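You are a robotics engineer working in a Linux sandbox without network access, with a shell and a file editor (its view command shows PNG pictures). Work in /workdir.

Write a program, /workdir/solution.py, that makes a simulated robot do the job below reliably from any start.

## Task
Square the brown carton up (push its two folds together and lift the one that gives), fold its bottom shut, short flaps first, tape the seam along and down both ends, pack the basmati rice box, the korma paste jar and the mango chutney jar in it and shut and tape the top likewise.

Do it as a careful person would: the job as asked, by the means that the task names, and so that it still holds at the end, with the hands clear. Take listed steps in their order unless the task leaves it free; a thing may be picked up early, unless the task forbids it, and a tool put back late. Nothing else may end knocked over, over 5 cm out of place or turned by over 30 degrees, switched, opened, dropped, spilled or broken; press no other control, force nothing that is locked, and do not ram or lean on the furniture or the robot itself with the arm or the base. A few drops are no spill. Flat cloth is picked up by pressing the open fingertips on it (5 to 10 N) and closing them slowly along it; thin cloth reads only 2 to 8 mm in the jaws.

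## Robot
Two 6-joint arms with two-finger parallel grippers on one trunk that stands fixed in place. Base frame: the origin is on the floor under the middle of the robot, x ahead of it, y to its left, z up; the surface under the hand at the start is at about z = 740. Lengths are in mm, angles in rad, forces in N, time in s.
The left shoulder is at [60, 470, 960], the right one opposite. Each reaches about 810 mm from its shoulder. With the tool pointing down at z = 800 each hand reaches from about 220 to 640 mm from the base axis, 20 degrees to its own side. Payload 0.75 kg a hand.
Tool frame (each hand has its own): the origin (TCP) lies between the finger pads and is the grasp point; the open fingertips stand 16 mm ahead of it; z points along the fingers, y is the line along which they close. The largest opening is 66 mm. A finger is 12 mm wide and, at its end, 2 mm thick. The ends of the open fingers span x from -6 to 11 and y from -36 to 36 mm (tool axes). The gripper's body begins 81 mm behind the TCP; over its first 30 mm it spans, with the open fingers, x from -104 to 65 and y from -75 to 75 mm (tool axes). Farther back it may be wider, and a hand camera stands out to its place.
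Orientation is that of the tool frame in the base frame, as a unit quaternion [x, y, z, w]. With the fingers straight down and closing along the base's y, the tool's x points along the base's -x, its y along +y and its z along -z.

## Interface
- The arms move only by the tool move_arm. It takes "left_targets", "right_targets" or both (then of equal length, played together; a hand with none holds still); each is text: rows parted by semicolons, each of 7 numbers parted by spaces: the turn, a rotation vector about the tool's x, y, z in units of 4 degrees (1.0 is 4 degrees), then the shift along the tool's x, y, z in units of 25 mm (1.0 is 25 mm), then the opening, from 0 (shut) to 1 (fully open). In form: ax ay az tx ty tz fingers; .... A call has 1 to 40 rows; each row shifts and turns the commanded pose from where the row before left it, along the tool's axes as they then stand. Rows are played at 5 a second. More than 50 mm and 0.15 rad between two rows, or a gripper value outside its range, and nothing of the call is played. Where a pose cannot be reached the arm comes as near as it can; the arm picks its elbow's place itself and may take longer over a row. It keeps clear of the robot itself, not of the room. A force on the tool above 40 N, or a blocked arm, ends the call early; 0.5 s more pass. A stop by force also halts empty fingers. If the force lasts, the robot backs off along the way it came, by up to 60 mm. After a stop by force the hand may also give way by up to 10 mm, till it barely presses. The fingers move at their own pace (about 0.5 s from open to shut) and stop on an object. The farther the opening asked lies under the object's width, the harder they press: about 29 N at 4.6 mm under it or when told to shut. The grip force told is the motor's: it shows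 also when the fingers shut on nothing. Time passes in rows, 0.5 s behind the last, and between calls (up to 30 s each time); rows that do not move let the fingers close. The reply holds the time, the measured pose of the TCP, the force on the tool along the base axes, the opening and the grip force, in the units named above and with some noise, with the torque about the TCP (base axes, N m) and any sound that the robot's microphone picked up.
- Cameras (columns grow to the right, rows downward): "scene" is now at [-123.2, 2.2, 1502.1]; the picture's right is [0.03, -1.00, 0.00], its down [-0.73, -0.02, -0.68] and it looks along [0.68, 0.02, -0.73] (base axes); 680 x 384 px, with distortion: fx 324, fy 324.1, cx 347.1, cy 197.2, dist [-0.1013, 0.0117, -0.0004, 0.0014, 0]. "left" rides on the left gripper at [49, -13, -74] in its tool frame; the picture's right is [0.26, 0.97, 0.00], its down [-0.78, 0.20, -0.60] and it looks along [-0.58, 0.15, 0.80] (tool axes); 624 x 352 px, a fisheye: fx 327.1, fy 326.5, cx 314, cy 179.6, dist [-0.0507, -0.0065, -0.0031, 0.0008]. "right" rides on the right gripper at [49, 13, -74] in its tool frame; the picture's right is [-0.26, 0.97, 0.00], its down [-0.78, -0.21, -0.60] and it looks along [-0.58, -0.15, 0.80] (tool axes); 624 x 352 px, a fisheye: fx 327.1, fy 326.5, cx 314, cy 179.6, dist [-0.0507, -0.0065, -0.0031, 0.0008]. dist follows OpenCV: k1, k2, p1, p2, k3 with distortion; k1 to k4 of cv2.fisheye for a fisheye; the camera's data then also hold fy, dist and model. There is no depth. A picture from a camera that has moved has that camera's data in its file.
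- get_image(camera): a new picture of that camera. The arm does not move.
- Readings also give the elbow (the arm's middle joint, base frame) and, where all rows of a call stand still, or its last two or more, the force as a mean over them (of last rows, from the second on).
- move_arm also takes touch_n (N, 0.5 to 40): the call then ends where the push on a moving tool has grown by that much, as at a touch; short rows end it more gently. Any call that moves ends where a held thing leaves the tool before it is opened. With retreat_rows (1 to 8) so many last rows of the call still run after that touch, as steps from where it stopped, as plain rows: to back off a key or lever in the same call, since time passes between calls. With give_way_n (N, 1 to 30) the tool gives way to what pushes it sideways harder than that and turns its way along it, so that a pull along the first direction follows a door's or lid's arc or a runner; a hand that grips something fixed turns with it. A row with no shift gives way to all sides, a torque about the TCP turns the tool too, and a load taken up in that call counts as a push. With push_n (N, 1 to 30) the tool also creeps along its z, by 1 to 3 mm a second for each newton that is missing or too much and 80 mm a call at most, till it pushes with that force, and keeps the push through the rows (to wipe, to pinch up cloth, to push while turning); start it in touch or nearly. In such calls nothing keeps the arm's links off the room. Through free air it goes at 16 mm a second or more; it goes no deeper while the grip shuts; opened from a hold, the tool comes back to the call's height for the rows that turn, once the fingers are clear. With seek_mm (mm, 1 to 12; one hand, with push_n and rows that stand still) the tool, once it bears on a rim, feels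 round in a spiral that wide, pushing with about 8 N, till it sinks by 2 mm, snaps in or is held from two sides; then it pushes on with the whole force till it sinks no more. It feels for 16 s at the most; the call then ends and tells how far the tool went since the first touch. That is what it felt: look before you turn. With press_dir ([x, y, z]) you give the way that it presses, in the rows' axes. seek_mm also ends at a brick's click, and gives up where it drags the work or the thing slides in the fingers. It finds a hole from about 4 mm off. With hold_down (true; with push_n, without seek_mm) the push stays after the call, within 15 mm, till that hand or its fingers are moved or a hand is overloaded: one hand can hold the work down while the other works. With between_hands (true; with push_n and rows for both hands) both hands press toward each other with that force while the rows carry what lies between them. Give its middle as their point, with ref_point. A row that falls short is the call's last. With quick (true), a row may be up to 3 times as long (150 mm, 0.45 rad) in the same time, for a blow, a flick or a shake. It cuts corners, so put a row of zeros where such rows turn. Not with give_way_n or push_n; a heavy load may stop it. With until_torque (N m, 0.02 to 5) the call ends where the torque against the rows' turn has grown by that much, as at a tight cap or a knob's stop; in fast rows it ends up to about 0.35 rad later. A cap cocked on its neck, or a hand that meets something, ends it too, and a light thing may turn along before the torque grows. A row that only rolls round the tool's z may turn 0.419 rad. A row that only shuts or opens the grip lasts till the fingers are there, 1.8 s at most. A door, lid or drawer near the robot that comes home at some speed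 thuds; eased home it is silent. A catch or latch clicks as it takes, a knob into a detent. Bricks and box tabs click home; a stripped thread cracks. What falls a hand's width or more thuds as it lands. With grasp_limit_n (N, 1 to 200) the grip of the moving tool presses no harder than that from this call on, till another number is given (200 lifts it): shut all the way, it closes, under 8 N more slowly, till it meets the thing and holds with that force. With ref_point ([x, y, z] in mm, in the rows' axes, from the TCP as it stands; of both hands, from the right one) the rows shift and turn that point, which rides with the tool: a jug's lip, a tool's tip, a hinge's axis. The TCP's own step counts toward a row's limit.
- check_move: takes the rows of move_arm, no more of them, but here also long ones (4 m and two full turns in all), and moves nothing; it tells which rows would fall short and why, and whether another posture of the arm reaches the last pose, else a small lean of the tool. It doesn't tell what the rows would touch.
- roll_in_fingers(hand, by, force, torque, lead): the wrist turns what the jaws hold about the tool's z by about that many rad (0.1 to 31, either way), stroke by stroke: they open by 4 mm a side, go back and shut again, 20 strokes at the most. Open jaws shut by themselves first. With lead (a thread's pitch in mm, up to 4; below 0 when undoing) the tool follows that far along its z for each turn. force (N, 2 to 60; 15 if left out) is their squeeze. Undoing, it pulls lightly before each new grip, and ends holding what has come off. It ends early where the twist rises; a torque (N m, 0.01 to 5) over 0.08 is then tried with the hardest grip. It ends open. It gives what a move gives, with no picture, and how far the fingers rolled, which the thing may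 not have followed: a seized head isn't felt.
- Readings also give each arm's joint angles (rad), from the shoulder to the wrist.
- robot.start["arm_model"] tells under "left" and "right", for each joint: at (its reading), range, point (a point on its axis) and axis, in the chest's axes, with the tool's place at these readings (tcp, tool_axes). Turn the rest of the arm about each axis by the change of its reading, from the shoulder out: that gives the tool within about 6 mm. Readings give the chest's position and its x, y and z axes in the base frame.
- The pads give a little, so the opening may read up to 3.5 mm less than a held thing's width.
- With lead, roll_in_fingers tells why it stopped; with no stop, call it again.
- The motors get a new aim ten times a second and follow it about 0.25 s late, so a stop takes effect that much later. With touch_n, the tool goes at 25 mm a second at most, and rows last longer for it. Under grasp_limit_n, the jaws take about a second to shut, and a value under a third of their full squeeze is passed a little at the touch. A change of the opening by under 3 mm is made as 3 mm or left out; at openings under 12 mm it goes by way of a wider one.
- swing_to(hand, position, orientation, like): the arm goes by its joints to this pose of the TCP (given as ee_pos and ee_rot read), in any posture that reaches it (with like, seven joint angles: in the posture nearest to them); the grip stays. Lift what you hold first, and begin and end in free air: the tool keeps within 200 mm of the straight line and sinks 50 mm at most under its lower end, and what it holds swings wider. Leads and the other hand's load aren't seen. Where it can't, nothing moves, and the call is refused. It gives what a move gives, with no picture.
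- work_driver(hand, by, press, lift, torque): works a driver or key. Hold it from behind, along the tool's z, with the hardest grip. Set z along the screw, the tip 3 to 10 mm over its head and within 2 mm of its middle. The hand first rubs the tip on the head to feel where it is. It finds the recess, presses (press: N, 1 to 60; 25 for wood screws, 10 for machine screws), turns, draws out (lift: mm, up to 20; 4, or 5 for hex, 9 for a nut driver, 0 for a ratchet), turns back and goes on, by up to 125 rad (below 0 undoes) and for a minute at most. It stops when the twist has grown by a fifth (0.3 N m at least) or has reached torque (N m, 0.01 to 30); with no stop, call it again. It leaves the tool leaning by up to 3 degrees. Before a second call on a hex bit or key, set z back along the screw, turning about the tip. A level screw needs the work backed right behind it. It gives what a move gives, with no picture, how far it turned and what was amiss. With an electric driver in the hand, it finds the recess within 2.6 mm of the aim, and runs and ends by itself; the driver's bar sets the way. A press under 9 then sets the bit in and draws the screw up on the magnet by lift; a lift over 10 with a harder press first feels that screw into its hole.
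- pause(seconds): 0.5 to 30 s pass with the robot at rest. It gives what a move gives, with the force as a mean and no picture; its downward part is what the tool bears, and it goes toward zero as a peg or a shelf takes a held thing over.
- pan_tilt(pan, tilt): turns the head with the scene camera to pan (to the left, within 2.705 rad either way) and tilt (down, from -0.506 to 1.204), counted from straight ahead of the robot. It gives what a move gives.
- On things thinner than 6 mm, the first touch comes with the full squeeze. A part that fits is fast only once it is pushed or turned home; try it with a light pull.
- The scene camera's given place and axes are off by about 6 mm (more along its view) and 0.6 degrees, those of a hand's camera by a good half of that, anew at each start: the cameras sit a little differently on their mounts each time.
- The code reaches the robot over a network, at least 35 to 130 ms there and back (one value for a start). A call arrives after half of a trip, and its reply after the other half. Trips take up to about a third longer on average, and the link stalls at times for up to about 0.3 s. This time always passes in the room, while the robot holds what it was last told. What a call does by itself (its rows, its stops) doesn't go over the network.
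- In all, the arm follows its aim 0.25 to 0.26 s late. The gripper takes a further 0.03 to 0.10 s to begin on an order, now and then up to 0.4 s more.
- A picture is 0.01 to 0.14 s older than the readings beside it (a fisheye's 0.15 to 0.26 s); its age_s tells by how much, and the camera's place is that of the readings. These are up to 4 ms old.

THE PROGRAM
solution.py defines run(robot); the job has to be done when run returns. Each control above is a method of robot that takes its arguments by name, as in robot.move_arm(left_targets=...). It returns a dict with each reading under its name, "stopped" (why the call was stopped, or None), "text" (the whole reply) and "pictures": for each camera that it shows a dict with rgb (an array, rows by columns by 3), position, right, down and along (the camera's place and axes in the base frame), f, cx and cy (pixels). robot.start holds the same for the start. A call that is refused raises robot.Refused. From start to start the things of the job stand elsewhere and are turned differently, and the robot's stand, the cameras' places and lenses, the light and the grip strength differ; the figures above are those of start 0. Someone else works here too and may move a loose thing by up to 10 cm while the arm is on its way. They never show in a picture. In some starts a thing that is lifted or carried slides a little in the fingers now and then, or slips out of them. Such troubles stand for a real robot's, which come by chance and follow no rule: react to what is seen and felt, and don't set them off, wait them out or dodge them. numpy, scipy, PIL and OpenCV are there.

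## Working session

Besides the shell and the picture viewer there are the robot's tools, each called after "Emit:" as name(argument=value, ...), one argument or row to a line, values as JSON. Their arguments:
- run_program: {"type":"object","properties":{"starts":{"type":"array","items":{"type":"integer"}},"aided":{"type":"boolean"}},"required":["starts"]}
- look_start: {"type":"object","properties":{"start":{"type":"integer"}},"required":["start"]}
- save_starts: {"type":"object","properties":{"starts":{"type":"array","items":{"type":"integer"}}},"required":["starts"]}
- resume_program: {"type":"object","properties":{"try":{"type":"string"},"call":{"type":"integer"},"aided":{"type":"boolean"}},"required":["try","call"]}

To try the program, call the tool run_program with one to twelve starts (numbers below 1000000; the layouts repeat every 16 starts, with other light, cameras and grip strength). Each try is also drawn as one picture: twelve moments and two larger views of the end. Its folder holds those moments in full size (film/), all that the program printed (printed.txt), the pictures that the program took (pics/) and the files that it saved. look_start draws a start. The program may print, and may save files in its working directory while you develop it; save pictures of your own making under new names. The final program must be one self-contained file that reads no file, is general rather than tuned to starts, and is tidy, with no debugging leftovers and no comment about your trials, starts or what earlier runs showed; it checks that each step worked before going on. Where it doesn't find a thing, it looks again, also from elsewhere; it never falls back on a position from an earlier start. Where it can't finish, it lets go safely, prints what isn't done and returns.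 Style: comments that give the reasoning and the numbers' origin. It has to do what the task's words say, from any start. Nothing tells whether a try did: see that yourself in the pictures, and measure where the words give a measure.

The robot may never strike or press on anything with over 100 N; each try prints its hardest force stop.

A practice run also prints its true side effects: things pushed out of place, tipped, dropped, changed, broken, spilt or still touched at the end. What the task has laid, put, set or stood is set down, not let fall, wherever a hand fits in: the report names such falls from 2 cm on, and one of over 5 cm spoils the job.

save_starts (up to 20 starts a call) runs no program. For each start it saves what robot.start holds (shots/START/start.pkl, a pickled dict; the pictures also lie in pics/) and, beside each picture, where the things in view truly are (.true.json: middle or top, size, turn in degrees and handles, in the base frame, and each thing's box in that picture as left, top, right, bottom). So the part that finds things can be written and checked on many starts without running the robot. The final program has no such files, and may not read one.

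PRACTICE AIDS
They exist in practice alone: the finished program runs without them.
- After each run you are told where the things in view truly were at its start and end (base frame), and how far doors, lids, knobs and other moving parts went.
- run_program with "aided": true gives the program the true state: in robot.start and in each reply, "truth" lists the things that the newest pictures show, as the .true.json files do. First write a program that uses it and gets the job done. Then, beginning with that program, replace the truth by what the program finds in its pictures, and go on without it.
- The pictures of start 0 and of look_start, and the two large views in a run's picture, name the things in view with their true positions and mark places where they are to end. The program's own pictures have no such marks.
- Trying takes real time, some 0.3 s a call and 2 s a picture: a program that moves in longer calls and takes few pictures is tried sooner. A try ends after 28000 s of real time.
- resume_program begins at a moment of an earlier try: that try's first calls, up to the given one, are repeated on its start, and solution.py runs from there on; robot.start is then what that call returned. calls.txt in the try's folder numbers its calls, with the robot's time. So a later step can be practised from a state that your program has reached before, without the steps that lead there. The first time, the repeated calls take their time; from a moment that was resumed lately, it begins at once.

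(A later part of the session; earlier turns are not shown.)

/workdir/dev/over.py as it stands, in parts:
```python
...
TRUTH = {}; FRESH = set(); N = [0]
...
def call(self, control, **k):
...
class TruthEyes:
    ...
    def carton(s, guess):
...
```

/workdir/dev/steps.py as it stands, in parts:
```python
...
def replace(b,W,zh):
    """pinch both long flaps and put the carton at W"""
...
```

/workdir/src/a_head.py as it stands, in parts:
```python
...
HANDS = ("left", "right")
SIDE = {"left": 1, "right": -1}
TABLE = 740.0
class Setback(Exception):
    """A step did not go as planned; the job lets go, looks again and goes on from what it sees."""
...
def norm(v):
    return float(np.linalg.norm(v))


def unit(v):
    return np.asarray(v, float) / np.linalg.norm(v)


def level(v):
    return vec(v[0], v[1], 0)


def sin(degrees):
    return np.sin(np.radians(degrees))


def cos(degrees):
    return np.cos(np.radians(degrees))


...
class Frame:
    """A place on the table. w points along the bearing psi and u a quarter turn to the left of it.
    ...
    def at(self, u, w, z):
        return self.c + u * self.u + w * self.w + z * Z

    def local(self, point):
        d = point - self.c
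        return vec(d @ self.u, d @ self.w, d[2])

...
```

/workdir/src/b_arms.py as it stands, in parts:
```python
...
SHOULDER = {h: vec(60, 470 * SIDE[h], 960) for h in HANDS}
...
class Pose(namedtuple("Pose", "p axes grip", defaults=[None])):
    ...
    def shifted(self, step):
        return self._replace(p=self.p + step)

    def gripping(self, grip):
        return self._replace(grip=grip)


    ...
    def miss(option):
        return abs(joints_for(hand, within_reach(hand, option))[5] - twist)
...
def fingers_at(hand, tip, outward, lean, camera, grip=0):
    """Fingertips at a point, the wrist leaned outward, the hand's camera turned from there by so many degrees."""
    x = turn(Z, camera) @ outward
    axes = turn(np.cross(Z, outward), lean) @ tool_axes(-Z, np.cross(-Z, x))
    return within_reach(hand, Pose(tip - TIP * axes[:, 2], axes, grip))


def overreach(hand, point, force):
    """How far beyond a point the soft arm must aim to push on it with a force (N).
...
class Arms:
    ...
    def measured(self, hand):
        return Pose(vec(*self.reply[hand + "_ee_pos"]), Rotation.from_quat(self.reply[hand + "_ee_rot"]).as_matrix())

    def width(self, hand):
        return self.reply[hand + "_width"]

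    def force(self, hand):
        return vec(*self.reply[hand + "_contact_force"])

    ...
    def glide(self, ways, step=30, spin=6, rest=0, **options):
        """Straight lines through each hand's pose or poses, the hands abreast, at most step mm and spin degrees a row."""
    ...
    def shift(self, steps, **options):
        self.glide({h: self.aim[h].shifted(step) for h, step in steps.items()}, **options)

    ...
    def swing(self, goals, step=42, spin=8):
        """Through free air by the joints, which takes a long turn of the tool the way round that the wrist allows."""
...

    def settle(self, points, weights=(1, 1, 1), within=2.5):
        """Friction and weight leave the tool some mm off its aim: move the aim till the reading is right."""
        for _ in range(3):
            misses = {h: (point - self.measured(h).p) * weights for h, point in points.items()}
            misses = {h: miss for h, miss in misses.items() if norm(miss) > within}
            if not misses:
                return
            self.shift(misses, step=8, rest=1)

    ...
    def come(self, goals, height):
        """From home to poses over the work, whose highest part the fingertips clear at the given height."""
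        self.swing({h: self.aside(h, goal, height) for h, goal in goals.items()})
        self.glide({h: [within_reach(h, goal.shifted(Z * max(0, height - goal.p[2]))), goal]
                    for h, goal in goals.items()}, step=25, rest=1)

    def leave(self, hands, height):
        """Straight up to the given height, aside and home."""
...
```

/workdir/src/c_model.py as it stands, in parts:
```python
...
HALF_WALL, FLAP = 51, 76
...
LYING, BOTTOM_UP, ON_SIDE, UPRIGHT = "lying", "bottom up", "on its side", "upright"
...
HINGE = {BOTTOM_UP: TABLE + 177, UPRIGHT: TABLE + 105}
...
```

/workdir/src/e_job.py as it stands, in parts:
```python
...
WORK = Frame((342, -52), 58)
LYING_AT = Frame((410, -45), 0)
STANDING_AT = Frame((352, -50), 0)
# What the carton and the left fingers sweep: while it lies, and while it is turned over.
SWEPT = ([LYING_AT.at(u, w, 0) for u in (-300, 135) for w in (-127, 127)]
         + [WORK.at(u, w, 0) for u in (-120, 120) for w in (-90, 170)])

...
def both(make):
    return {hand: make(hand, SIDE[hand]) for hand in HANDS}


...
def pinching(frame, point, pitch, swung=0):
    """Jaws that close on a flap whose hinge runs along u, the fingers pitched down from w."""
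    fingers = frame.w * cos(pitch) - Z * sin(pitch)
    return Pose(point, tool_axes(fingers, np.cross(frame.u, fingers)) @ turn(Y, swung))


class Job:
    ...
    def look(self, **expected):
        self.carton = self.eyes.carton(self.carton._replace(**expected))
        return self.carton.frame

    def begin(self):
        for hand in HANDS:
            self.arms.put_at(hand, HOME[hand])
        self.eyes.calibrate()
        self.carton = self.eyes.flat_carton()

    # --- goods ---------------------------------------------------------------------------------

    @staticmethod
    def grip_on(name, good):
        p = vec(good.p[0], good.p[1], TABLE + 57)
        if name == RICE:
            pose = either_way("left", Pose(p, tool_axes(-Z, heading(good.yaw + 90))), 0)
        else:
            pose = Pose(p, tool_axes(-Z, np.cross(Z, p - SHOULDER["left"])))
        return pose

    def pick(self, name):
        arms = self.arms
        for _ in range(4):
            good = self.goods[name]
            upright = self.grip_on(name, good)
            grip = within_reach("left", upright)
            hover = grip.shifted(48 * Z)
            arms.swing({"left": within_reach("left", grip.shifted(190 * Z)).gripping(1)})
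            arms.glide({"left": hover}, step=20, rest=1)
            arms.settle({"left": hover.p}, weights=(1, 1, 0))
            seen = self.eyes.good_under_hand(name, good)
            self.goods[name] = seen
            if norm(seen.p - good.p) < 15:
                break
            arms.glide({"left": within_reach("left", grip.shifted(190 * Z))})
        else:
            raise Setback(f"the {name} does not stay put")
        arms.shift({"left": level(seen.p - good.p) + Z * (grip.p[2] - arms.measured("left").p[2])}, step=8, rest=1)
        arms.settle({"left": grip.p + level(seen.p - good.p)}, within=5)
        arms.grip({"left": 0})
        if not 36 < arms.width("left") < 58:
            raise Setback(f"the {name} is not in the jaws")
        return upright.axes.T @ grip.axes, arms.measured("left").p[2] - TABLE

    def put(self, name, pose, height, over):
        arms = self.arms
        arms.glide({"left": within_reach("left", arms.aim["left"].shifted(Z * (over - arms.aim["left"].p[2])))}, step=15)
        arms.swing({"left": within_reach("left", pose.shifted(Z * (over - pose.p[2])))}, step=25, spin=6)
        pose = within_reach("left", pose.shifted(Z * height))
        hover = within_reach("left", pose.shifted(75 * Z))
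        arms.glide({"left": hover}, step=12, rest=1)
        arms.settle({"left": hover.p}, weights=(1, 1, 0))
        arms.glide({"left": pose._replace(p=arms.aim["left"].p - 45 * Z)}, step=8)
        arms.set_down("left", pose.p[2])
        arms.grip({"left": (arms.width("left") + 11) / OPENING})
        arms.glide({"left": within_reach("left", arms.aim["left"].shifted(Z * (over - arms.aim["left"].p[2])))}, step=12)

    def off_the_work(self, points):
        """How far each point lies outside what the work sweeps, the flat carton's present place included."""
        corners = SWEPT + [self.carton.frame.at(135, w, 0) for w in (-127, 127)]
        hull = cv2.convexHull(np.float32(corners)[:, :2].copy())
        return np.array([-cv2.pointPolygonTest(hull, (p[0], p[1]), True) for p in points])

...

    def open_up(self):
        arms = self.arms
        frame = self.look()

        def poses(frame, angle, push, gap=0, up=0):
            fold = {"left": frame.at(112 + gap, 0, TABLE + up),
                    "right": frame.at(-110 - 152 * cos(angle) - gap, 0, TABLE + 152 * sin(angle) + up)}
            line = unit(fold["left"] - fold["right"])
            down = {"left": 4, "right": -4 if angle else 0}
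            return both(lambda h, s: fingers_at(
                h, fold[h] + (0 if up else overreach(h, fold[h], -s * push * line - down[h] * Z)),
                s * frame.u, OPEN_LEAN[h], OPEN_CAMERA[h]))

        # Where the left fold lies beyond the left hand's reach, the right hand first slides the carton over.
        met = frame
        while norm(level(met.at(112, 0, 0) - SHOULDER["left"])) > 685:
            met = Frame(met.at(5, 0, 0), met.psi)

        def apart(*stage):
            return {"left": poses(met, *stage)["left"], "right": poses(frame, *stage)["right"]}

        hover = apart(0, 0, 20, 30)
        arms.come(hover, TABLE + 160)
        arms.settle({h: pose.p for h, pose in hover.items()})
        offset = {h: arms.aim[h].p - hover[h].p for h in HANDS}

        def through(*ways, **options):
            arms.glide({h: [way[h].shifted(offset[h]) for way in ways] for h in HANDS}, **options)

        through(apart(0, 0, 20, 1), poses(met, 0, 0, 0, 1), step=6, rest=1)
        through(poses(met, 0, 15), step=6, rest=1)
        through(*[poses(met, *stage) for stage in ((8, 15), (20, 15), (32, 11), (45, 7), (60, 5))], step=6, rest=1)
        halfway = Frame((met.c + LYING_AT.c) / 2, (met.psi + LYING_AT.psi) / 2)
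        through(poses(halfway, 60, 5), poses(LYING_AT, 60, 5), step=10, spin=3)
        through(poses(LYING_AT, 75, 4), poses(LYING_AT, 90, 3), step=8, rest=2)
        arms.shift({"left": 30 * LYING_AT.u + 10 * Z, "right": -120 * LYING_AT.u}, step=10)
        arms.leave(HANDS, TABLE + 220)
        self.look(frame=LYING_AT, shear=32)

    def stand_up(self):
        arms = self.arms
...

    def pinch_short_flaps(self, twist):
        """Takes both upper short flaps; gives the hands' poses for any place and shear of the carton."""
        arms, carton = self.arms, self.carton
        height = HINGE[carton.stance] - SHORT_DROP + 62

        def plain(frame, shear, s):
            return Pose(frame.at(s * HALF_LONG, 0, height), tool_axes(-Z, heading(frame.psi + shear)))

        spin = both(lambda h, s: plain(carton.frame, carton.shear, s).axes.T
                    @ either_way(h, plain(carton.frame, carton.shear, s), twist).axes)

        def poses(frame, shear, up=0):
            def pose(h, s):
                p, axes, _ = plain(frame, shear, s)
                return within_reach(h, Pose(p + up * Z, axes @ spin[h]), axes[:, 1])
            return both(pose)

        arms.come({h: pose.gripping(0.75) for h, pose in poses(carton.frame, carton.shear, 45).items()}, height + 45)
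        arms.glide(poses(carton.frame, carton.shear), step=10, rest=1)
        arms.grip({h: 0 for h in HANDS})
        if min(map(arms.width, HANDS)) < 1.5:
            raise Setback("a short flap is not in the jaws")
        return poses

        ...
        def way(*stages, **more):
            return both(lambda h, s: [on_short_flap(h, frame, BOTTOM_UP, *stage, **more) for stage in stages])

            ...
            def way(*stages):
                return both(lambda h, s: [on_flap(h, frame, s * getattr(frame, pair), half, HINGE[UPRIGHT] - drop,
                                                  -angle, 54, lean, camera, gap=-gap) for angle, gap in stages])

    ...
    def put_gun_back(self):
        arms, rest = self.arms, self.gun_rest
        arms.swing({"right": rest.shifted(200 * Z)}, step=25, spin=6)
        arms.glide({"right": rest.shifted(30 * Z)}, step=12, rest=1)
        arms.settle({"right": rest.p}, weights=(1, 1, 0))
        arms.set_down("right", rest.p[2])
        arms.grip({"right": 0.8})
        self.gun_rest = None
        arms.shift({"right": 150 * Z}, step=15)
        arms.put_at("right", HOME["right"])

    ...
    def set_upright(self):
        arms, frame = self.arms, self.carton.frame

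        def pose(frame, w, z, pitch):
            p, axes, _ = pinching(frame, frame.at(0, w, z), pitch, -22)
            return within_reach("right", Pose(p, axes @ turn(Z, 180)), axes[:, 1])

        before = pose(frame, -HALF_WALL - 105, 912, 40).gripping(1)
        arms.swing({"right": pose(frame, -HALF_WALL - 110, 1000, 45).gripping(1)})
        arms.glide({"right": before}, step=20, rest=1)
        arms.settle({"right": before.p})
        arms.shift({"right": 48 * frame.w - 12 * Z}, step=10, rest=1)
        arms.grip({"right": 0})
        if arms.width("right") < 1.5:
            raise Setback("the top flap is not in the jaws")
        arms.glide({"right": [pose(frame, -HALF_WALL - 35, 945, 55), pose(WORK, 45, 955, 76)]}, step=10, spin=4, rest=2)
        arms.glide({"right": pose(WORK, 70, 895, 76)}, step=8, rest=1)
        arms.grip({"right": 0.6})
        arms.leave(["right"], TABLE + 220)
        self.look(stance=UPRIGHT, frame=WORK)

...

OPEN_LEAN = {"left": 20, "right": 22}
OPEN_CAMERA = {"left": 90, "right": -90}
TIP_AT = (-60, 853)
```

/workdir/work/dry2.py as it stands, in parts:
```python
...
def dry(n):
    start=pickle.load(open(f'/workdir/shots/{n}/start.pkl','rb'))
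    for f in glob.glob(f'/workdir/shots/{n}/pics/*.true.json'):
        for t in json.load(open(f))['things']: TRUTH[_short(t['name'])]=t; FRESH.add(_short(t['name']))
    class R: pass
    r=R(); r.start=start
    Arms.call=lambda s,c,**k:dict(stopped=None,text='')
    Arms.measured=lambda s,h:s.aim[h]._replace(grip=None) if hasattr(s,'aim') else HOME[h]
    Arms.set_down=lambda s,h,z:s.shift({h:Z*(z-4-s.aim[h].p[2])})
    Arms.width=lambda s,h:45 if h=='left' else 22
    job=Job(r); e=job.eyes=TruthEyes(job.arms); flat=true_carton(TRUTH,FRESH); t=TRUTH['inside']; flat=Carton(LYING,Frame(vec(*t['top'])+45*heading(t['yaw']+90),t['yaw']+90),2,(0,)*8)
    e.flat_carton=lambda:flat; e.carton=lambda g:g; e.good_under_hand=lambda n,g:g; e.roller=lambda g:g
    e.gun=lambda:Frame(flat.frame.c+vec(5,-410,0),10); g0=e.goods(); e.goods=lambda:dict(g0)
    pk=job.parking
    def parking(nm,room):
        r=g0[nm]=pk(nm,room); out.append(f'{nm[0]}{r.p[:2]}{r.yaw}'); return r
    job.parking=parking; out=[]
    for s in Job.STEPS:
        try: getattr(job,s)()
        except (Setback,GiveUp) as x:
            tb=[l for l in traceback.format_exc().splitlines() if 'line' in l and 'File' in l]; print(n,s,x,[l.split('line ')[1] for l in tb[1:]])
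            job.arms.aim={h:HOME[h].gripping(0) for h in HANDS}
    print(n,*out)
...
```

```bash
cd /workdir && python3 - <<'E'
p='src/b_arms.py'; s=open(p).read()
a=s.index("    def settle("); b=s.index("    @staticmethod\n    def aside")
s=s[:a]+'''    def settle(self, points, weights=(1, 1, 0), within=5):
        """Weight and friction leave the tool off its aim: move the aim by the miss. Friction swallows less than 5 mm."""
        for _ in range(2):
            misses = {h: (point - self.measured(h).p) * weights for h, point in points.items()}
            misses = {h: miss for h, miss in misses.items() if norm(miss) > within}
            if not misses:
                return
            self.shift(misses, step=8, rest=1)

    def set_down(self, heights):
        """Lowers hands, expected to meet the table at those readings, till they stop following their aim."""
        self.shift({h: Z * min(0, z + 9 - self.measured(h).p[2]) for h, z in heights.items()}, step=8, rest=1)
        sinking = list(heights)
        for _ in range(9):
            before = {h: self.measured(h).p[2] for h in sinking}
            self.shift({h: -4 * Z for h in sinking}, rest=1)
            sinking = [h for h in sinking if before[h] - self.measured(h).p[2] > 1.5 or before[h] > heights[h] + 11]
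            if not sinking:
                return
        raise Setback(f"the {sinking[0]} hand does not come down where the table should be")

'''+s[b:]
open(p,'w').write(s)
p='src/e_job.py'; s=open(p).read()
s=s.replace(', weights=(1, 1, 0))',')').replace('arms.set_down("left", pose.p[2])','arms.set_down({"left": pose.p[2]})').replace('arms.set_down("right", rest.p[2])','arms.set_down({"right": rest.p[2]})')
s=s.replace('arms.settle({"left": grip.p + level(seen.p - good.p)}, within=5)','arms.settle({"left": grip.p + level(seen.p - good.p)}, weights=(1, 1, 1))')
s=s.replace('arms.settle({"right": before.p})','arms.settle({"right": before.p}, weights=(1, 1, 1))')
s=s.replace("LYING_AT = Frame((410, -45), 0)","LYING_AT = Frame((415, -85), 0)")
s=s.replace("for u in (-300, 135) for w in (-127, 127)]\n","for u in (-300, 135) for w in (-127, 127)] + [LYING_AT.at(235, 0, 0)]\n")
s=s.replace("[self.carton.frame.at(135, w, 0) for w in (-127, 127)]","[self.carton.frame.at(u, w, 0) for u, w in ((135, -127), (215, 0), (135, 127))]")
a=s.index("    def open_up("); b=s.index("    def pinch_short_flaps")
s=s[:a]+'''    def open_up(self):
        arms = self.arms
        frame = self.look()

        def poses(frame, angle, push, lean=15, gap=0, up=0):
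            fold = {"left": frame.at(112 + gap, 0, TABLE + up),
                    "right": frame.at(-110 - 152 * cos(angle) - gap, 0, TABLE + 152 * sin(angle) + up)}
            line = unit(fold["left"] - fold["right"])
            down = {"left": 3, "right": -4 if angle else 0}
            return both(lambda h, s: fingers_at(
                h, fold[h] + (overreach(h, fold[h], -s * push * line - down[h] * Z) if push else 0),
                s * frame.u, lean if s > 0 else 22, s * 90))

        # Where the left fold lies beyond the left hand's reach, the right hand first slides the carton over.
        met = frame
        while norm(level(met.at(112, 0, 0) - SHOULDER["left"])) > 685:
            met = Frame(met.at(5, 0, 0), met.psi)

        def apart(**where):
            return {"left": poses(met, 0, 0, **where)["left"], "right": poses(frame, 0, 0, **where)["right"]}

        arms.come(apart(gap=20, up=30), TABLE + 160)
        beside = apart(gap=20)
        arms.set_down({h: pose.p[2] for h, pose in beside.items()})
        offset = {h: Z * (arms.aim[h].p[2] + 2 - beside[h].p[2]) for h in HANDS}

        def through(*ways, **options):
            arms.glide({h: [way[h].shifted(offset[h]) for way in ways] for h in HANDS}, **options)

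        def span():
            return norm(arms.measured("left").p - arms.measured("right").p)

        through(poses(met, 0, 0), poses(met, 0, 15), step=6, rest=1)
        flat = span()
        through(*[poses(met, *stage) for stage in ((8, 15), (20, 15), (32, 12), (45, 8))], step=6, rest=1)
        print("span", flat, span())
        halfway = Frame((met.c + LYING_AT.c) / 2, (met.psi + LYING_AT.psi) / 2)
        through(poses(halfway, 50, 6), poses(LYING_AT, 50, 6), step=10, spin=3)
        through(poses(LYING_AT, 62, 6, 30), poses(LYING_AT, 75, 6, 40), poses(LYING_AT, 92, 6, 40), step=8, spin=3, rest=2)
        through(poses(LYING_AT, 60, 3, 30), poses(LYING_AT, 35, 0), poses(LYING_AT, 35, 0, gap=25, up=15), step=12, spin=4)
        arms.leave(HANDS, TABLE + 200)
        self.look(frame=LYING_AT, shear=32)

    def stand_up(self):
        arms = self.arms
        frame, shear = self.carton.frame, self.carton.shear
        grip = frame.at(-150 * cos(shear), -HALF_WALL - 58, TABLE + 8 + 150 * sin(shear))
        before = pinching(frame, grip - 26 * frame.w + 32 * Z, 50).gripping(1)
        arms.swing({"right": before.shifted(110 * Z)})
        arms.glide({"right": before}, step=20)
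        arms.glide({"right": pinching(frame, grip + 3 * Z, 42)}, step=10, spin=3, rest=1)
        arms.grip({"right": 0})
        if arms.width("right") < 1.5:
            raise Setback("the bottom flap is not in the jaws")
        stand = STANDING_AT.at(-75 * cos(shear), 75 * sin(shear), HINGE[BOTTOM_UP] + 58)
        arms.glide({"right": [pinching(frame, grip + 70 * Z + 10 * frame.w, 50),
                              pinching(frame, grip + 140 * Z + 30 * frame.w, 65),
                              pinching(STANDING_AT, stand + 50 * Z, 90)]}, step=15, spin=4, rest=1)
        arms.glide({"right": pinching(STANDING_AT, stand, 90)}, step=8, rest=1)
        arms.grip({"right": 0.5})
        arms.leave(["right"], TABLE + 300)
        self.look(stance=BOTTOM_UP, frame=STANDING_AT, shear=26)

'''+s[b:]
s=s.replace('''OPEN_LEAN = {"left": 20, "right": 22}
OPEN_CAMERA = {"left": 90, "right": -90}
''','')
s=s.replace('''        arms.settle({h: pose.p for h, pose in hover.items()})
        offset = {h: arms.aim[h].p - hover[h].p for h in HANDS}

        def through(*stages''','''        arms.settle({h: pose.p for h, pose in hover.items()}, weights=(1, 1, 1), within=7)
        offset = {h: arms.aim[h].p - hover[h].p for h in HANDS}

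        def through(*stages''')
open(p,'w').write(s)
p='work/dry2.py'; s=open(p).read()
s=s.replace("lambda s,h,z:s.shift({h:Z*(z-4-s.aim[h].p[2])})","lambda s,H:s.shift({h:Z*(z-4-s.aim[h].p[2]) for h,z in H.items()})")
open(p,'w').write(s)
E
./bld last=7 loud=2:1,3:1,4:1 from=086_start10@37; python3 work/dry2.py 2>&1 | grep -v 'star\|span' | cut -c1-150
cat > rr <<'E'
#!/bin/bash
cd /workdir; ./lg ${1:-170} | grep -v '^  File\|^Traceback\|getattr(job\|raise Setback\|self.play\|self.glide'
E
chmod +x rr
```

```text
0 k[300. 212.]0 m[460. 196.]0 r[548. 180.]90
1 m[276. 188.]0 k[468. 196.]0 r[260. 300.]90
2 k[276. 188.]0 r[516. 180.]0 m[260. 276.]0
3 r[300. 244.]90
4 k[276. 188.]0 r[516. 156.]135
5 k[276. 188.]0 m[532. 188.]0 r[260. 300.]90
6 r[300. 244.]90 k[372. 220.]0
7 m[276. 188.]0 k[500. 164.]0 r[260. 300.]90
8 m[460. 196.]0 k[300. 212.]0 r[548. 180.]90
9 m[300. 212.]0 r[388. 252.]90
10 k[356. 220.]0
11 k[276. 188.]0 r[540. 164.]0
12 r[276. 220.]90 m[260. 332.]0
13 m[420. 228.]0
14 k[276. 188.]0 r[508. 164.]135 m[260. 276.]0
15 m[300. 212.]0 k[308. 300.]0
```

Emit:
resume_program(
  try="086_start10",
  call=37,
  aided=true,
)

```text
start 10: the program ran to its end; ended at 60 s after 10 calls; force stops 1, the hardest at 44 N; side effects: none; picture: runs/087_start10/film.png
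truly, at the start (base frame, mm): brown carton middle [445.0, -55.0, 742.0], turned -90.0 degrees; basmati rice box middle [572.0, 280.0, 773.0], turned 40.0 degrees; brown carton inside top [400.0, -55.0, 818.0], turned -90.0 degrees; korma paste jar middle [610.0, 165.0, 773.0], turned 123.0 degrees; mango chutney jar middle [447.0, 241.0, 773.0], turned -113.0 degrees; brown carton left bottom flap middle [360.0, -20.0, 748.0], turned to 0.0 degrees (shut 90.0, open 0.0); brown carton front bottom flap middle [356.0, -55.0, 742.0], turned to 0.0 degrees (shut 90.0, open 0.0); lid middle [447.0, 241.0, 802.0], turned -113.0 degrees; brown carton left wall middle [445.0, -20.0, 748.0], turned to 2.0 degrees (shut 90.0, open 0.0); brown carton back bottom flap middle [356.0, -205.0, 751.0], turned to 0.0 degrees (shut 90.0, open 0.0); brown carton back wall middle [445.0, -205.0, 751.0], turned to 178.0 degrees (shut 90.0, open 0.0); brown carton left top flap middle [530.0, -20.0, 748.0], turned to 0.0 degrees (shut 90.0, open 0.0); brown carton front top flap middle [534.0, -55.0, 742.0], turned to 0.0 degrees (shut 90.0, open 0.0); gold star middle [445.0, 395.0, 777.0], turned -90.0 degrees; brown carton back top flap middle [534.0, -205.0, 751.0], turned to 0.0 degrees (shut 90.0, open 0.0); wooden bead middle [380.0, 456.0, 752.0], turned 90.0 degrees
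truly, at the end (base frame, mm): brown carton middle [445.0, -55.0, 742.0], turned -90.0 degrees; basmati rice box middle [572.0, 280.0, 773.0], turned 40.0 degrees; brown carton inside top [400.0, -55.0, 818.0], turned -90.0 degrees; korma paste jar middle [518.0, 162.0, 773.0], turned 124.0 degrees; mango chutney jar middle [447.0, 241.0, 773.0], turned -113.0 degrees; brown carton left wall middle [445.0, -20.0, 748.0], turned to 2.0 degrees (shut 90.0, open 0.0); brown carton right wall middle [445.0, -240.0, 744.0], turned to 2.0 degrees (shut 90.0, open 0.0); brown carton left top flap middle [530.0, -20.0, 748.0], turned to 0.0 degrees (shut 90.0, open 0.0); lid middle [518.0, 162.0, 802.0], turned 124.0 degrees; brown carton left bottom flap middle [360.0, -20.0, 748.0], turned to 0.0 degrees (shut 90.0, open 0.0); brown carton right bottom flap middle [360.0, -240.0, 744.0], turned to -0.0 degrees (shut 90.0, open 0.0); red tape gun middle [454.0, -471.0, 769.0], turned 10.0 degrees; brown carton back wall middle [445.0, -205.0, 751.0], turned to 178.0 degrees (shut 90.0, open 0.0); brown carton front top flap middle [534.0, -55.0, 742.0], turned to 0.0 degrees (shut 90.0, open 0.0); brown carton front bottom flap middle [356.0, -55.0, 742.0], turned to 0.0 degrees (shut 90.0, open 0.0); brown carton back bottom flap middle [356.0, -205.0, 751.0], turned to 0.0 degrees (shut 90.0, open 0.0)
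truly, parts that move: brown carton left bottom flap turns from 90 (shut) to 0 (open) degrees: 0 at the start, 0 to 0 on the way, 0 at the end; brown carton front bottom flap turns from 90 (shut) to 0 (open) degrees: 0 at the start, 0 to 0 on the way, 0 at the end; brown carton left wall turns from 90 (shut) to 0 (open) degrees: 2 at the start, 2 to 2 on the way, 2 at the end; brown carton back bottom flap turns from 90 (shut) to 0 (open) degrees: 0 at the start, 0 to 0 on the way, 0 at the end; brown carton back wall turns from 90 (shut) to 0 (open) degrees: 178 at the start, 178 to 178 on the way, 178 at the end; brown carton left top flap turns from 90 (shut) to 0 (open) degrees: 0 at the start, 0 to 0 on the way, 0 at the end; brown carton front top flap turns from 90 (shut) to 0 (open) degrees: 0 at the start, 0 to 0 on the way, 0 at the end; brown carton back top flap turns from 90 (shut) to 0 (open) degrees: 0 at the start, 0 to 0 on the way, 0 at the end
```

```bash
cd /workdir && ./rr
```

```text
#### 087_start10
== 2 open_up @37 t=48 real 69
   [39] lying [445.1 -55. ] psi 0.0 sh 2 flaps [0 0 0 0 0 0 0 0] tilt 0 z 742 
  [40] l [361 168 897] e[-7  8 -3] F[-6  5  2] w0.0 | r [ 339 -378  901] e[-2 -1  1] F[2 0 4] w0.0 | 
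  [41] l [446  84 782] e[ 0  3 -4] F[2 0 3] w0.0 | r [ 446 -343  783] e[ 1  0 -2] F[ 3 -1  4] w0.0 | 
  [42] l [444  84 766] e[-1  3 -2] F[ 2 -2  4] w0.0 | r [ 445 -343  764] e[-1  0 -2] F[1 1 5] w0.0 | 
  [43] l [443  84 760] e[-2  3 -5] F[-3  2  3] w0.0 | r [ 444 -343  760] e[-1  0 -2] F[ 2 -1  3] w0.0 | 
  [44] l [444  84 757] e[-1  3 -4] F[ 1 -1  4] w0.0 | r [ 444 -344  758] e[-1 -1  0] F[ 0 -1 10] w0.0 | 
  [45] l [444  84 756] e[-1  3 -1] F[0 2 7] w0.0 | r [ 444 -344  758] e[-1 -1  4] F[-3 -4 20] w0.0 | 
    >>[46] stopped in row 10 (right hand): the force on the tool passed its limit at 44 N (the readings are from after the stop); the commanded pose is now the measured o
  [46] l [449  69 756] e[35 41  2] F[ 2 -3  3] w0.0 | r [ 448 -337  760] e[ 14 -47   4] F[2 0 2] w0.0 | 
    through(poses(met, 0, 0), poses(met, 0, 15), step=6, rest=1)
    arms.glide({h: [way[h].shifted(offset[h]) for way in ways] for h in HANDS}, **options)
<run_path>.Setback: stopped in row 10 (right hand): the force on the tool passed its limit at 44 N (the readings are from after the stop); the commanded pose is now the m
```

```bash
cd /workdir && python3 - <<'E'
p='src/b_arms.py'; s=open(p).read()
a=s.index("        sinking = list(heights)"); b=s.index("            if not sinking:")
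s=s[:a]+'''        sinking = list(heights)
        free = {h: self.force(h)[2] for h in heights}
        for _ in range(9):
            before = {h: self.measured(h).p[2] for h in sinking}
            self.shift({h: -4 * Z for h in sinking}, rest=1)
            sinking = [h for h in sinking if before[h] > heights[h] + 13
                       or before[h] - self.measured(h).p[2] > 1.5 and self.force(h)[2] < max(free[h], 4) + 5]
'''+s[b:]
open(p,'w').write(s)
p='src/e_job.py'; s=open(p).read()
s=s.replace("offset = {h: Z * (arms.aim[h].p[2] + 2 - beside[h].p[2]) for h in HANDS}","offset = {h: Z * (arms.measured(h).p[2] + 5 - beside[h].p[2]) for h in HANDS}")
s=s.replace("through(poses(met, 0, 0), poses(met, 0, 15), step=6, rest=1)","through(beside, poses(met, 0, 0), poses(met, 0, 15), step=6, rest=1)")
open(p,'w').write(s)
E
./bld last=7 loud=2:1,3:1,4:1 from=086_start10@37
```

```text
(no output)
```

Emit:
resume_program(
  try="086_start10",
  call=37,
  aided=true,
)

```text
start 10: the program ran to its end; ended at 71 s after 13 calls; force stops 0; side effects: kit carton is still touched; kit carton right is still touched; kit carton left is still touched; picture: runs/088_start10/film.png
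truly, at the start (base frame, mm): brown carton middle [445.0, -55.0, 742.0], turned -90.0 degrees; basmati rice box middle [572.0, 280.0, 773.0], turned 40.0 degrees; brown carton inside top [400.0, -55.0, 818.0], turned -90.0 degrees; korma paste jar middle [610.0, 165.0, 773.0], turned 123.0 degrees; mango chutney jar middle [447.0, 241.0, 773.0], turned -113.0 degrees; brown carton left bottom flap middle [360.0, -20.0, 748.0], turned to 0.0 degrees (shut 90.0, open 0.0); brown carton front bottom flap middle [356.0, -55.0, 742.0], turned to 0.0 degrees (shut 90.0, open 0.0); lid middle [447.0, 241.0, 802.0], turned -113.0 degrees; brown carton left wall middle [445.0, -20.0, 748.0], turned to 2.0 degrees (shut 90.0, open 0.0); brown carton back bottom flap middle [356.0, -205.0, 751.0], turned to 0.0 degrees (shut 90.0, open 0.0); brown carton back wall middle [445.0, -205.0, 751.0], turned to 178.0 degrees (shut 90.0, open 0.0); brown carton left top flap middle [530.0, -20.0, 748.0], turned to 0.0 degrees (shut 90.0, open 0.0); brown carton front top flap middle [534.0, -55.0, 742.0], turned to 0.0 degrees (shut 90.0, open 0.0); gold star middle [445.0, 395.0, 777.0], turned -90.0 degrees; brown carton back top flap middle [534.0, -205.0, 751.0], turned to 0.0 degrees (shut 90.0, open 0.0); wooden bead middle [380.0, 456.0, 752.0], turned 90.0 degrees
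truly, at the end (base frame, mm): brown carton middle [447.0, -38.0, 785.0], turned -90.0 degrees; basmati rice box middle [572.0, 280.0, 773.0], turned 40.0 degrees; brown carton inside top [403.0, -7.0, 856.0], turned -90.0 degrees; korma paste jar middle [518.0, 162.0, 773.0], turned 124.0 degrees; mango chutney jar middle [447.0, 241.0, 773.0], turned -113.0 degrees; brown carton left wall middle [447.0, -3.0, 778.0], turned to 2.0 degrees (shut 90.0, open 0.0); brown carton right wall middle [446.0, -207.0, 861.0], turned to 2.0 degrees (shut 90.0, open 0.0); brown carton right bottom flap middle [361.0, -206.0, 861.0], turned to -0.0 degrees (shut 90.0, open 0.0); brown carton left top flap middle [532.0, -4.0, 777.0], turned to 0.0 degrees (shut 90.0, open 0.0); brown carton left bottom flap middle [362.0, -2.0, 778.0], turned to 0.0 degrees (shut 90.0, open 0.0); brown carton back wall middle [446.0, -172.0, 853.0], turned to 178.0 degrees (shut 90.0, open 0.0); lid middle [518.0, 162.0, 802.0], turned 124.0 degrees; brown carton back bottom flap middle [357.0, -171.0, 854.0], turned to 0.0 degrees (shut 90.0, open 0.0); brown carton front top flap middle [536.0, -39.0, 784.0], turned to 0.0 degrees (shut 90.0, open 0.0); brown carton front bottom flap middle [358.0, -37.0, 786.0], turned to 0.0 degrees (shut 90.0, open 0.0); brown carton back top flap middle [535.0, -173.0, 852.0], turned to 0.0 degrees (shut 90.0, open 0.0)
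truly, parts that move: brown carton left bottom flap turns from 90 (shut) to 0 (open) degrees: 0 at the start, 0 to 0 on the way, 0 at the end; brown carton front bottom flap turns from 90 (shut) to 0 (open) degrees: 0 at the start, 0 to 0 on the way, 0 at the end; brown carton left wall turns from 90 (shut) to 0 (open) degrees: 2 at the start, 2 to 2 on the way, 2 at the end; brown carton back bottom flap turns from 90 (shut) to 0 (open) degrees: 0 at the start, 0 to 0 on the way, 0 at the end; brown carton back wall turns from 90 (shut) to 0 (open) degrees: 178 at the start, 178 to 178 on the way, 178 at the end; brown carton left top flap turns from 90 (shut) to 0 (open) degrees: 0 at the start, 0 to 0 on the way, 0 at the end; brown carton front top flap turns from 90 (shut) to 0 (open) degrees: 0 at the start, 0 to 0 on the way, 0 at the end; brown carton back top flap turns from 90 (shut) to 0 (open) degrees: 0 at the start, 0 to 0 on the way, 0 at the end
```

```bash
cd /workdir && ./rr
```

```text
#### 088_start10
== 2 open_up @37 t=48 real 0
   [39] lying [445.1 -55. ] psi 0.0 sh 2 flaps [0 0 0 0 0 0 0 0] tilt 0 z 742 
  [40] l [360 168 898] e[-8  9 -2] F[-7  6  1] w0.0 | r [ 340 -379  900] e[-1 -1  0] F[2 0 5] w0.0 | 
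  [41] l [446  84 782] e[ 1  3 -3] F[1 0 4] w0.0 | r [ 446 -344  782] e[ 0 -1 -3] F[ 1 -1  4] w0.0 | 
  [42] l [444  84 765] e[-1  3 -3] F[ 2 -1  4] w0.0 | r [ 444 -344  764] e[-1 -1 -2] F[2 0 4] w0.0 | 
  [43] l [443  85 760] e[-2  3 -4] F[-2  2  3] w0.0 | r [ 444 -344  760] e[-1 -1 -2] F[2 1 4] w0.0 | 
  [44] l [443  84 756] e[-2  3 -4] F[-2  2  4] w0.0 | r [ 444 -344  758] e[-1 -1  0] F[ 2 -1  8] w0.0 | 
  [45] l [444  84 755] e[-1  3 -1] F[ 2  1 10] w0.0 | r [ 445 -344  758] e[-1 -1  4] F[-1 -3 17] w0.0 | 
  [46] l [449  70 756] e[35 43  0] F[-10  27  21] w0.0 | r [ 440 -314  758] e[  6 -24  -5] F[  1 -12  11] w0.0 | 
  [47] l [449  70 756] e[19 26 -4] F[-5 16 14] w0.0 | r [ 445 -299  856] e[  7 -37 -16] F[ -1 -15  -3] w0.0 | 
span 384.32071242648374 382.4003530333099
  [48] l [449  69 756] e[45 49 -3] F[-1 22 20] w0.0 | r [ 411 -294  871] e[  1  -7 -11] F[10  0 -3] w0.0 | 
    >>[49] stopped in row 13 (right hand): the arm was blocked; the commanded pose is now the measured one
  [49] l [447  72 754] e[42 44 -4] F[0 1 2] w0.0 | r [ 437 -282  906] e[ 29 -96 -10] F[4 1 2] w0.0 | 
    through(poses(LYING_AT, 62, 6, 30), poses(LYING_AT, 75, 6, 40), poses(LYING_AT, 92, 6, 40), step=8, spin=3, rest=2)
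    arms.glide({h: [way[h].shifted(offset[h]) for way in ways] for h in HANDS}, **options)
<run_path>.Setback: stopped in row 13 (right hand): the arm was blocked; the commanded pose is now the measured one
```

```bash
cd /workdir && ls runs | head -30 | tr '\n' ' '; grep -l "def open\|def opn\|squeeze" runs/0[0-3]*/solution.py | tr '\n' ' '; head -3 runs/028*/calls.txt 2>/dev/null; for r in 008 010 012 014; do echo "--- $r"; tail -22 runs/${r}_*/solution.py | cut -c1-220; done
```

```text
002_start0 003_start0 004_start0 005_start0 006_start10 007_start10 008_start10 009_start10 010_start10 011_start10 012_start10 013_start10 014_start10 015_start10 016_start10 017_start10 018_start10 019_start10 020_start10 021_start10 022_start10 023_start10 024_start10 025_start10 026_start10 027_start10 028_start10 029_start10 030_start10 031_start10 runs/010_start10/solution.py 1 0.1 s get_image
2 3.6 s move_arm
3 4.4 s swing_to
--- 008
    a=np.arctan2(d[2],r)+np.arccos((UP**2+L*L-FORE**2)/(2*UP*L)); E=S+UP*(e*np.cos(a)+Z*np.sin(a)); f=(W-E)/FORE
    sh=np.pi/2-a-np.arctan2(60,300); el=np.pi/2-np.arctan2(f[2],f@e)-sh
    up=np.cross(f,side); z=R[:,2]; pitch=np.arccos(np.clip(f@z,-1,1)); roll=np.arctan2(z@side,-(z@up))
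    if flip: pitch=-pitch; roll=roll-np.pi*np.sign(roll)
    ax=side*np.cos(roll)+up*np.sin(roll); tw=np.arctan2(np.cross(ax,R[:,1])@z,ax@R[:,1])
    return np.degrees([az,sh,el,roll,pitch,tw]),E
def run(robot):
    b=Bot(robot); m=b.mem; u=m['u']; w=m['w']
    b.pic('scene')
    for i in range(12):
        fr=b.cmd['right'][0]+6*u; fl=b.cmd['left'][0]-3*u
        fr[0]-=0.7*(b.pos('right')[0]-445); fl[0]-=0.7*(b.pos('left')[0]-445)
        r=b.move(right=(fr,),left=(fl,),hold=2); b.show()
        if r['stopped'] or b.T['left wall']['now']>4: break
    b.pic('scene');b.pic('right'); b.pic('left')
_run=run
def run(robot):
    import sys,traceback
    old=sys.stdout; sys.stdout=open('log.txt','w',buffering=1)
    try: _run(robot)
    except Exception: traceback.print_exc(file=sys.stdout)
    sys.stdout=old
--- 010
    sync(b,'left',*b.cmd['left'][:2]); sync(b,'right',*b.cmd['right'][:2]); b.show('sync')
    b.move(left=(tcp(LF+20*u+15*Z,Rl),),right=(tcp(RF-20*u+15*Z,Rr),),hold=1)
    for h in HANDS: touch(b,h,-30*Z); b.show('touch',[h])
    b.move(left=(b.cmd['left'][0]-25*u-7*Z,),right=(b.cmd['right'][0]+20*u+up*Z,),step=5,hold=2); b.show('in')
    b.move(left=(b.cmd['left'][0]-30*u-8*X,),right=(b.cmd['right'][0]+30*u-12*X,),step=5,hold=2); b.show('squeeze')
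    b.move(right=(b.cmd['right'][0]+5*u+30*Z,),step=5,hold=12); b.show('lift'); print(b.T['left wall']['now'])
    if b.T['left wall']['now']>4: return True
    b.move(right=(b.cmd['right'][0]-5*u-30*Z,),step=10)
    b.move(left=(b.cmd['left'][0]+55*u+8*X+5*Z,),right=(b.cmd['right'][0]-50*u+12*X,),hold=1)
    b.move(left=(b.cmd['left'][0]+40*Z,),right=(b.cmd['right'][0]+40*Z,),hold=1)
def run(robot):
    b=Bot(robot)
    for a in [(42,35,0,90,0),(42,35,0,90,5),(42,35,0,90,7),(42,35,0,90,9),(42,48,0,90,-4)]:
        if trial(b,*a): break
    b.pic('scene'); b.pic('left'); b.pic('right')
_run=run
def run(robot):
    import sys,traceback
    old=sys.stdout; sys.stdout=open('log.txt','w',buffering=1)
    try: _run(robot)
    except Exception: traceback.print_exc(file=sys.stdout)
    sys.stdout=old
--- 012
    return np.degrees([az,sh,el,roll,pitch,tw]),E
def run(robot):
    b=Bot(robot); T=b.T; b.pic('scene')
    Rz=rot(Z,T['inside']['yaw']+90); u=Rz@Y; w=Rz@X
    rel(b,'right',-50*u,step=8,hold=3); b.show('released',['right']); print(T['inside']['top'])
    rel(b,'right',-30*u,step=8,hold=3); b.show('released',['right'])
    # bend the back bottom flap down with the right fingertip
    f=T['back bottom flap']; print(f); P=np.array(f['pivot'])-40*u
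    R=DOWN@rot(Z,0); R=Rz@rot(Z,90)@DOWN
    rel(b,'right',70*Z)
    b.move(right=(tcp(P-55*w+40*Z,R),R,0),hold=1); b.pic('scene')
    for d in (20,40):
        b.move(right=(tcp(P-55*w-d*Z,R),R,0),step=8,hold=2); b.show(f'down{d}',['right']); print(T['inside']['top'])
        b.move(right=(tcp(P-55*w+20*Z,R),R,0),step=15,hold=2); b.show(f'up',['right'])
    b.pic('scene')
_run=run
def run(robot):
    import sys,traceback
    old=sys.stdout; sys.stdout=open('log.txt','w',buffering=1)
    try: _run(robot)
    except Exception: traceback.print_exc(file=sys.stdout)
    sys.stdout=old
--- 014
def run(robot):
    b=Bot(robot); T=b.T; b.pic('scene')
    Rz=rot(Z,T['inside']['yaw']+90); u=Rz@Y; w=Rz@X
    f=T['back bottom flap']; piv=np.array(f['pivot']); G=piv-55*w-40*u
    b.move(left=(b.cmd['left'][0]+30*u+50*Z,)); b.move(left=([400,200,1000],DOWN,1))
    def ori(p): z=np.cos(np.radians(p))*w-np.sin(np.radians(p))*Z; return frame(z,-Z if p<80 else -w)
    R=ori(25); print(R,ik('right',G,R),ik('right',G,R@rot(Z,180)))
    b.move(right=([380,-300,980],))
    b.move(right=(G-55*w+100*Z,R,0.6),turn=6); b.show()
    b.move(right=(G-55*w+8*Z,),hold=2); b.show(); b.pic('right')
    b.move(right=(G-15*w+8*Z,),step=10,hold=2); b.show(); b.pic('right')
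    b.move(right=(None,None,0),hold=4); b.show(); b.pic('scene'); brief(b,'inside','back bottom flap')
    G=b.cmd['right'][0]
    for p,dz,dx in ((40,70,10),(60,140,30),(90,200,70)):
        b.move(right=(G+dz*Z+dx*w,ori(p)),step=15,turn=4,hold=1); b.show(f'p{p}',['right']); b.pic('scene'); brief(b,'inside','back bottom flap')
_run=run
def run(robot):
    import sys,traceback
    old=sys.stdout; sys.stdout=open('log.txt','w',buffering=1)
    try: _run(robot)
    except Exception: traceback.print_exc(file=sys.stdout)
    sys.stdout=old
```

```bash
cd /workdir && grep -n "def trial" -A9 runs/010*/solution.py | cut -c1-220; cut -c1-170 runs/010*/log.txt | tail -42; tail -24 runs/011*/solution.py | head -16 | cut -c1-200;  cut -c1-170 runs/011*/log.txt | tail -22
```

```text
124:def trial(b,ll,lr,yl,yr,up=0):
125-    Rz,u,w,LF,RF=locate(b); print('trial',ll,lr,yl,yr,up,LF)
126-    Rl=Rz@rot(X,-ll)@rot(Z,yl)@DOWN; Rr=Rz@rot(X,lr)@rot(Z,yr)@DOWN
127-    b.move(left=(tcp(LF+20*u+50*Z,Rl),Rl,0.0),right=(tcp(RF-20*u+50*Z,Rr),Rr,0),hold=1)
128-    sync(b,'left',*b.cmd['left'][:2]); sync(b,'right',*b.cmd['right'][:2]); b.show('sync')
129-    b.move(left=(tcp(LF+20*u+15*Z,Rl),),right=(tcp(RF-20*u+15*Z,Rr),),hold=1)
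130-    for h in HANDS: touch(b,h,-30*Z); b.show('touch',[h])
131-    b.move(left=(b.cmd['left'][0]-25*u-7*Z,),right=(b.cmd['right'][0]+20*u+up*Z,),step=5,hold=2); b.show('in')
132-    b.move(left=(b.cmd['left'][0]-30*u-8*X,),right=(b.cmd['right'][0]+30*u-12*X,),step=5,hold=2); b.show('squeeze')
133-    b.move(right=(b.cmd['right'][0]+5*u+30*Z,),step=5,hold=12); b.show('lift'); print(b.T['left wall']['now'])
trial 42 35 0 90 0 [445.  55. 740.]
[4] t=5 sync | l p[442  86 798] e[-3  0 -4] F[1 0 4] w0.0 | r p[ 440 -344  800] e[-5  1 -3] F[-5 -1  4] w0.0 || lw=2
[6] t=8 touch | l p[438  88 754] e[-6  3  0] F[-2  0  2] w0.0 || lw=2 STOP stopped in row 4 (left hand): the force on the tool changed 
[7] t=9 touch | r p[ 438 -345  762] e[-7 -1  0] F[2 0 2] w0.0 || lw=2 STOP stopped in row 4 (right hand): the force on the tool changed
[8] t=11 in | l p[443  69 754] e[-2  8  7] F[-11  12  12] w0.0 | r p[ 436 -328  762] e[-9 -3  0] F[-2 -1  1] w0.0 || lw=2
[9] t=14 squeeze | l p[460  62 754] e[23 32  7] F[-11  22  16] w0.0 | r p[ 441 -329  762] e[  8 -35   0] F[  7 -16   4] w0.0 || lw=2
[10] t=18 lift | l p[460  62 754] e[24 31  7] F[-10  22  16] w0.0 | r p[ 438 -327  783] e[  6 -37 -10] F[  6 -15  -7] w0.0 || lw=9
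8.9
    up=np.cross(f,side); z=R[:,2]; pitch=np.arccos(np.clip(f@z,-1,1)); roll=np.arctan2(z@side,-(z@up))
    if flip: pitch=-pitch; roll=roll-np.pi*np.sign(roll)
    ax=side*np.cos(roll)+up*np.sin(roll); tw=np.arctan2(np.cross(ax,R[:,1])@z,ax@R[:,1])
    return np.degrees([az,sh,el,roll,pitch,tw]),E
def run(robot):
    b=Bot(robot); T=b.T; b.pic('scene')
    Rz=rot(Z,T['inside']['yaw']+90); u=Rz@Y; w=Rz@X
    t0=np.radians(9); pr=b.pos('right'); H=pr+150*np.cos(t0)*u-150*np.sin(t0)*Z
    pl=b.pos('left'); cl=b.cmd['left'][0].copy(); off=b.cmd['right'][0]-pr
    R0=b.cmd['right'][1]
    for a,k in ((15,0.7),(22,0.5),(30,0.3),(45,0.15),(60,0.1),(75,0.1),(90,0.1)):
        t=np.radians(a); d=unit((220+150*np.cos(t))*u-150*np.sin(t)*Z)
        b.move(right=(H-150*np.cos(t)*u+150*np.sin(t)*Z+k*38*d,),left=(pl+(cl-pl)*V(k,k,1),),step=8,hold=2); b.show(f'a{a}'); print(T['inside']['top'],T['inside']['yaw'])
        if a in (30,60,90): b.pic('scene')
    b.pic('right')
    rel(b,'right',-60*u,step=5,hold=3); b.show('released'); b.pic('scene')
[15] t=20 a15 | l p[460  62 754] e[16 22  7] F[-5 13 10] w0.0 | r p[ 437 -326  785] e[ -3 -29 -10] F[ -4 -12  -5] w0.0 || lw=10 rw=10
[411.0, -53.0, 819.0] -94.0
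[16] t=21 a22 | l p[460  62 754] e[12 16  7] F[-7 12 10] w0.0 | r p[ 435 -324  801] e[ -5 -25 -12] F[-2 -9 -6] w0.0 || lw=10 rw=10
[410.0, -50.0, 823.0] -94.0
[17] t=23 a30 | l p[461  63 754] e[ 7 10  7] F[-6  8  8] w0.0 | r p[ 436 -320  822] e[ -4 -23  -9] F[-2 -9 -6] w0.0 || lw=10 rw=10
[410.0, -44.0, 829.0] -94.0
[19] t=25 a45 | l p[462  66 754] e[5 9 7] F[-6  8  8] w0.0 | r p[ 437 -296  854] e[ -5 -17 -10] F[-2 -8 -5] w0.0 || lw=33 rw=33
[411.0, -46.0, 822.0] -94.0
[20] t=27 a60 | l p[462  67 754] e[4 8 7] F[-6  7  8] w0.0 | r p[ 441 -265  879] e[ -3 -15  -9] F[-1 -5 -3] w0.0 || lw=52 rw=52
[411.0, -50.0, 819.0] -94.0
[22] t=29 a75 | l p[462  67 754] e[4 8 7] F[-6  6  7] w0.0 | r p[ 447 -228  902] e[  1 -13   0] F[-4 -6  2] w0.0 || lw=70 rw=70
[411.0, -51.0, 819.0] -94.0
[23] t=31 a90 | l p[462  67 754] e[4 8 7] F[-5  6  8] w0.0 | r p[ 448 -183  912] e[-1 -7  5] F[-7 -6  8] w0.0 || lw=88 rw=88
[411.0, -52.0, 820.0] -94.0
[26] t=35 released | l p[462  66 754] e[4 7 7] F[-6  7  9] w0.0 | r p[ 442 -238  899] e[-3 -2 -9] F[11  3 -4] w0.0 || lw=65 rw=65
[28] t=45 later | l p[462  66 754] e[4 7 7] F[-6  7  8] w0.0 | r p[ 442 -238  899] e[-3 -2 -9] F[11  3 -4] w0.0 || lw=65 rw=65
```

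```bash
cd /workdir && cat > dev/x_open.py <<'E'
def trial(job, ll, lc, rl, rc, up, push):
    arms = job.arms; arms.call('get_image', camera='right') ; t = TRUTH['brown carton']; frame = Frame(t['centre'], t['yaw'] + 90); lean = dict(left=ll, right=rl); cam = dict(left=lc, right=rc)
    def poses(angle, push, gap=0, up=0):
        fold = {"left": frame.at(112 + gap, 0, TABLE + up), "right": frame.at(-110 - 152 * cos(angle) - gap, 0, TABLE + 152 * sin(angle) + up)}
        line = unit(fold["left"] - fold["right"]); down = {"left": 3, "right": -4 if angle else 0}
        return both(lambda h, s: fingers_at(h, fold[h] + (overreach(h, fold[h], -s * push * line - down[h] * Z) if push else 0), s * frame.u, lean[h], cam[h]))
    if arms.aim['left'].p[2] > 1000: arms.come(poses(0, 0, 16, 30), TABLE + 160)
    else: arms.glide(poses(0, 0, 16, 30), step=15)
    beside = poses(0, 0, 16); arms.set_down({h: p.p[2] for h, p in beside.items()}); z0 = {h: arms.measured(h).p[2] for h in HANDS}
    off = {h: Z * (z0[h] + 5 - beside[h].p[2]) for h in HANDS}
    def through(*ways, **o): arms.glide({h: [w[h].shifted(off[h]) for w in ways] for h in HANDS}, **o)
    if up:
        off['right'] += up * Z; through(beside, rest=1); arms.settle({'right': Z * (z0['right'] + up)}, (0, 0, 1), 1.5); off['right'] = Z * (arms.aim['right'].p[2] - beside['right'].p[2] - 5)
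    through(beside, poses(0, 0), poses(0, push), step=7, rest=1); a = {h: (arms.measured(h).p[2] - z0[h]).round(1) for h in HANDS}; y0 = [frame.local(arms.measured(h).p + 16 * arms.measured(h).axes[:, 2])[0].round() for h in HANDS]
    through(poses(14, push), step=7, rest=2); arms.call('get_image', camera='right')
    print((ll, lc, rl, rc, up, push), 'dz', *a.values(), 'u', *y0, 'F', arms.force('left').round(), arms.force('right').round(), 'lift', (arms.measured('right').p[2] - z0['right']).round(), 'shear', TRUTH['left wall']['now'], 'left wall' in FRESH, 'z', TRUTH['brown carton']['centre'][2])
    through(poses(-1, 4), poses(0, 0, 16, 3), step=10)
def open_up(job):
    for a in TRIALS:
        try: trial(job, *a)
        except Setback as e:
            print(a, e)
            for h in HANDS: job.arms.aim[h] = job.arms.measured(h).gripping(0)
            job.arms.shift({h: 15 * SIDE[h] * Y + 10 * Z for h in HANDS})
Job.open_up = open_up
TRIALS = [(ll, 90, rl, -90, up, 14) for ll in (24, 33, 42) for rl, up in ((0, 0), (22, 0), (35, 0), (35, 6))]
E
./bld last=2 from=086_start10@37 x=dev/x_open.py
```

```text
(no output)
```

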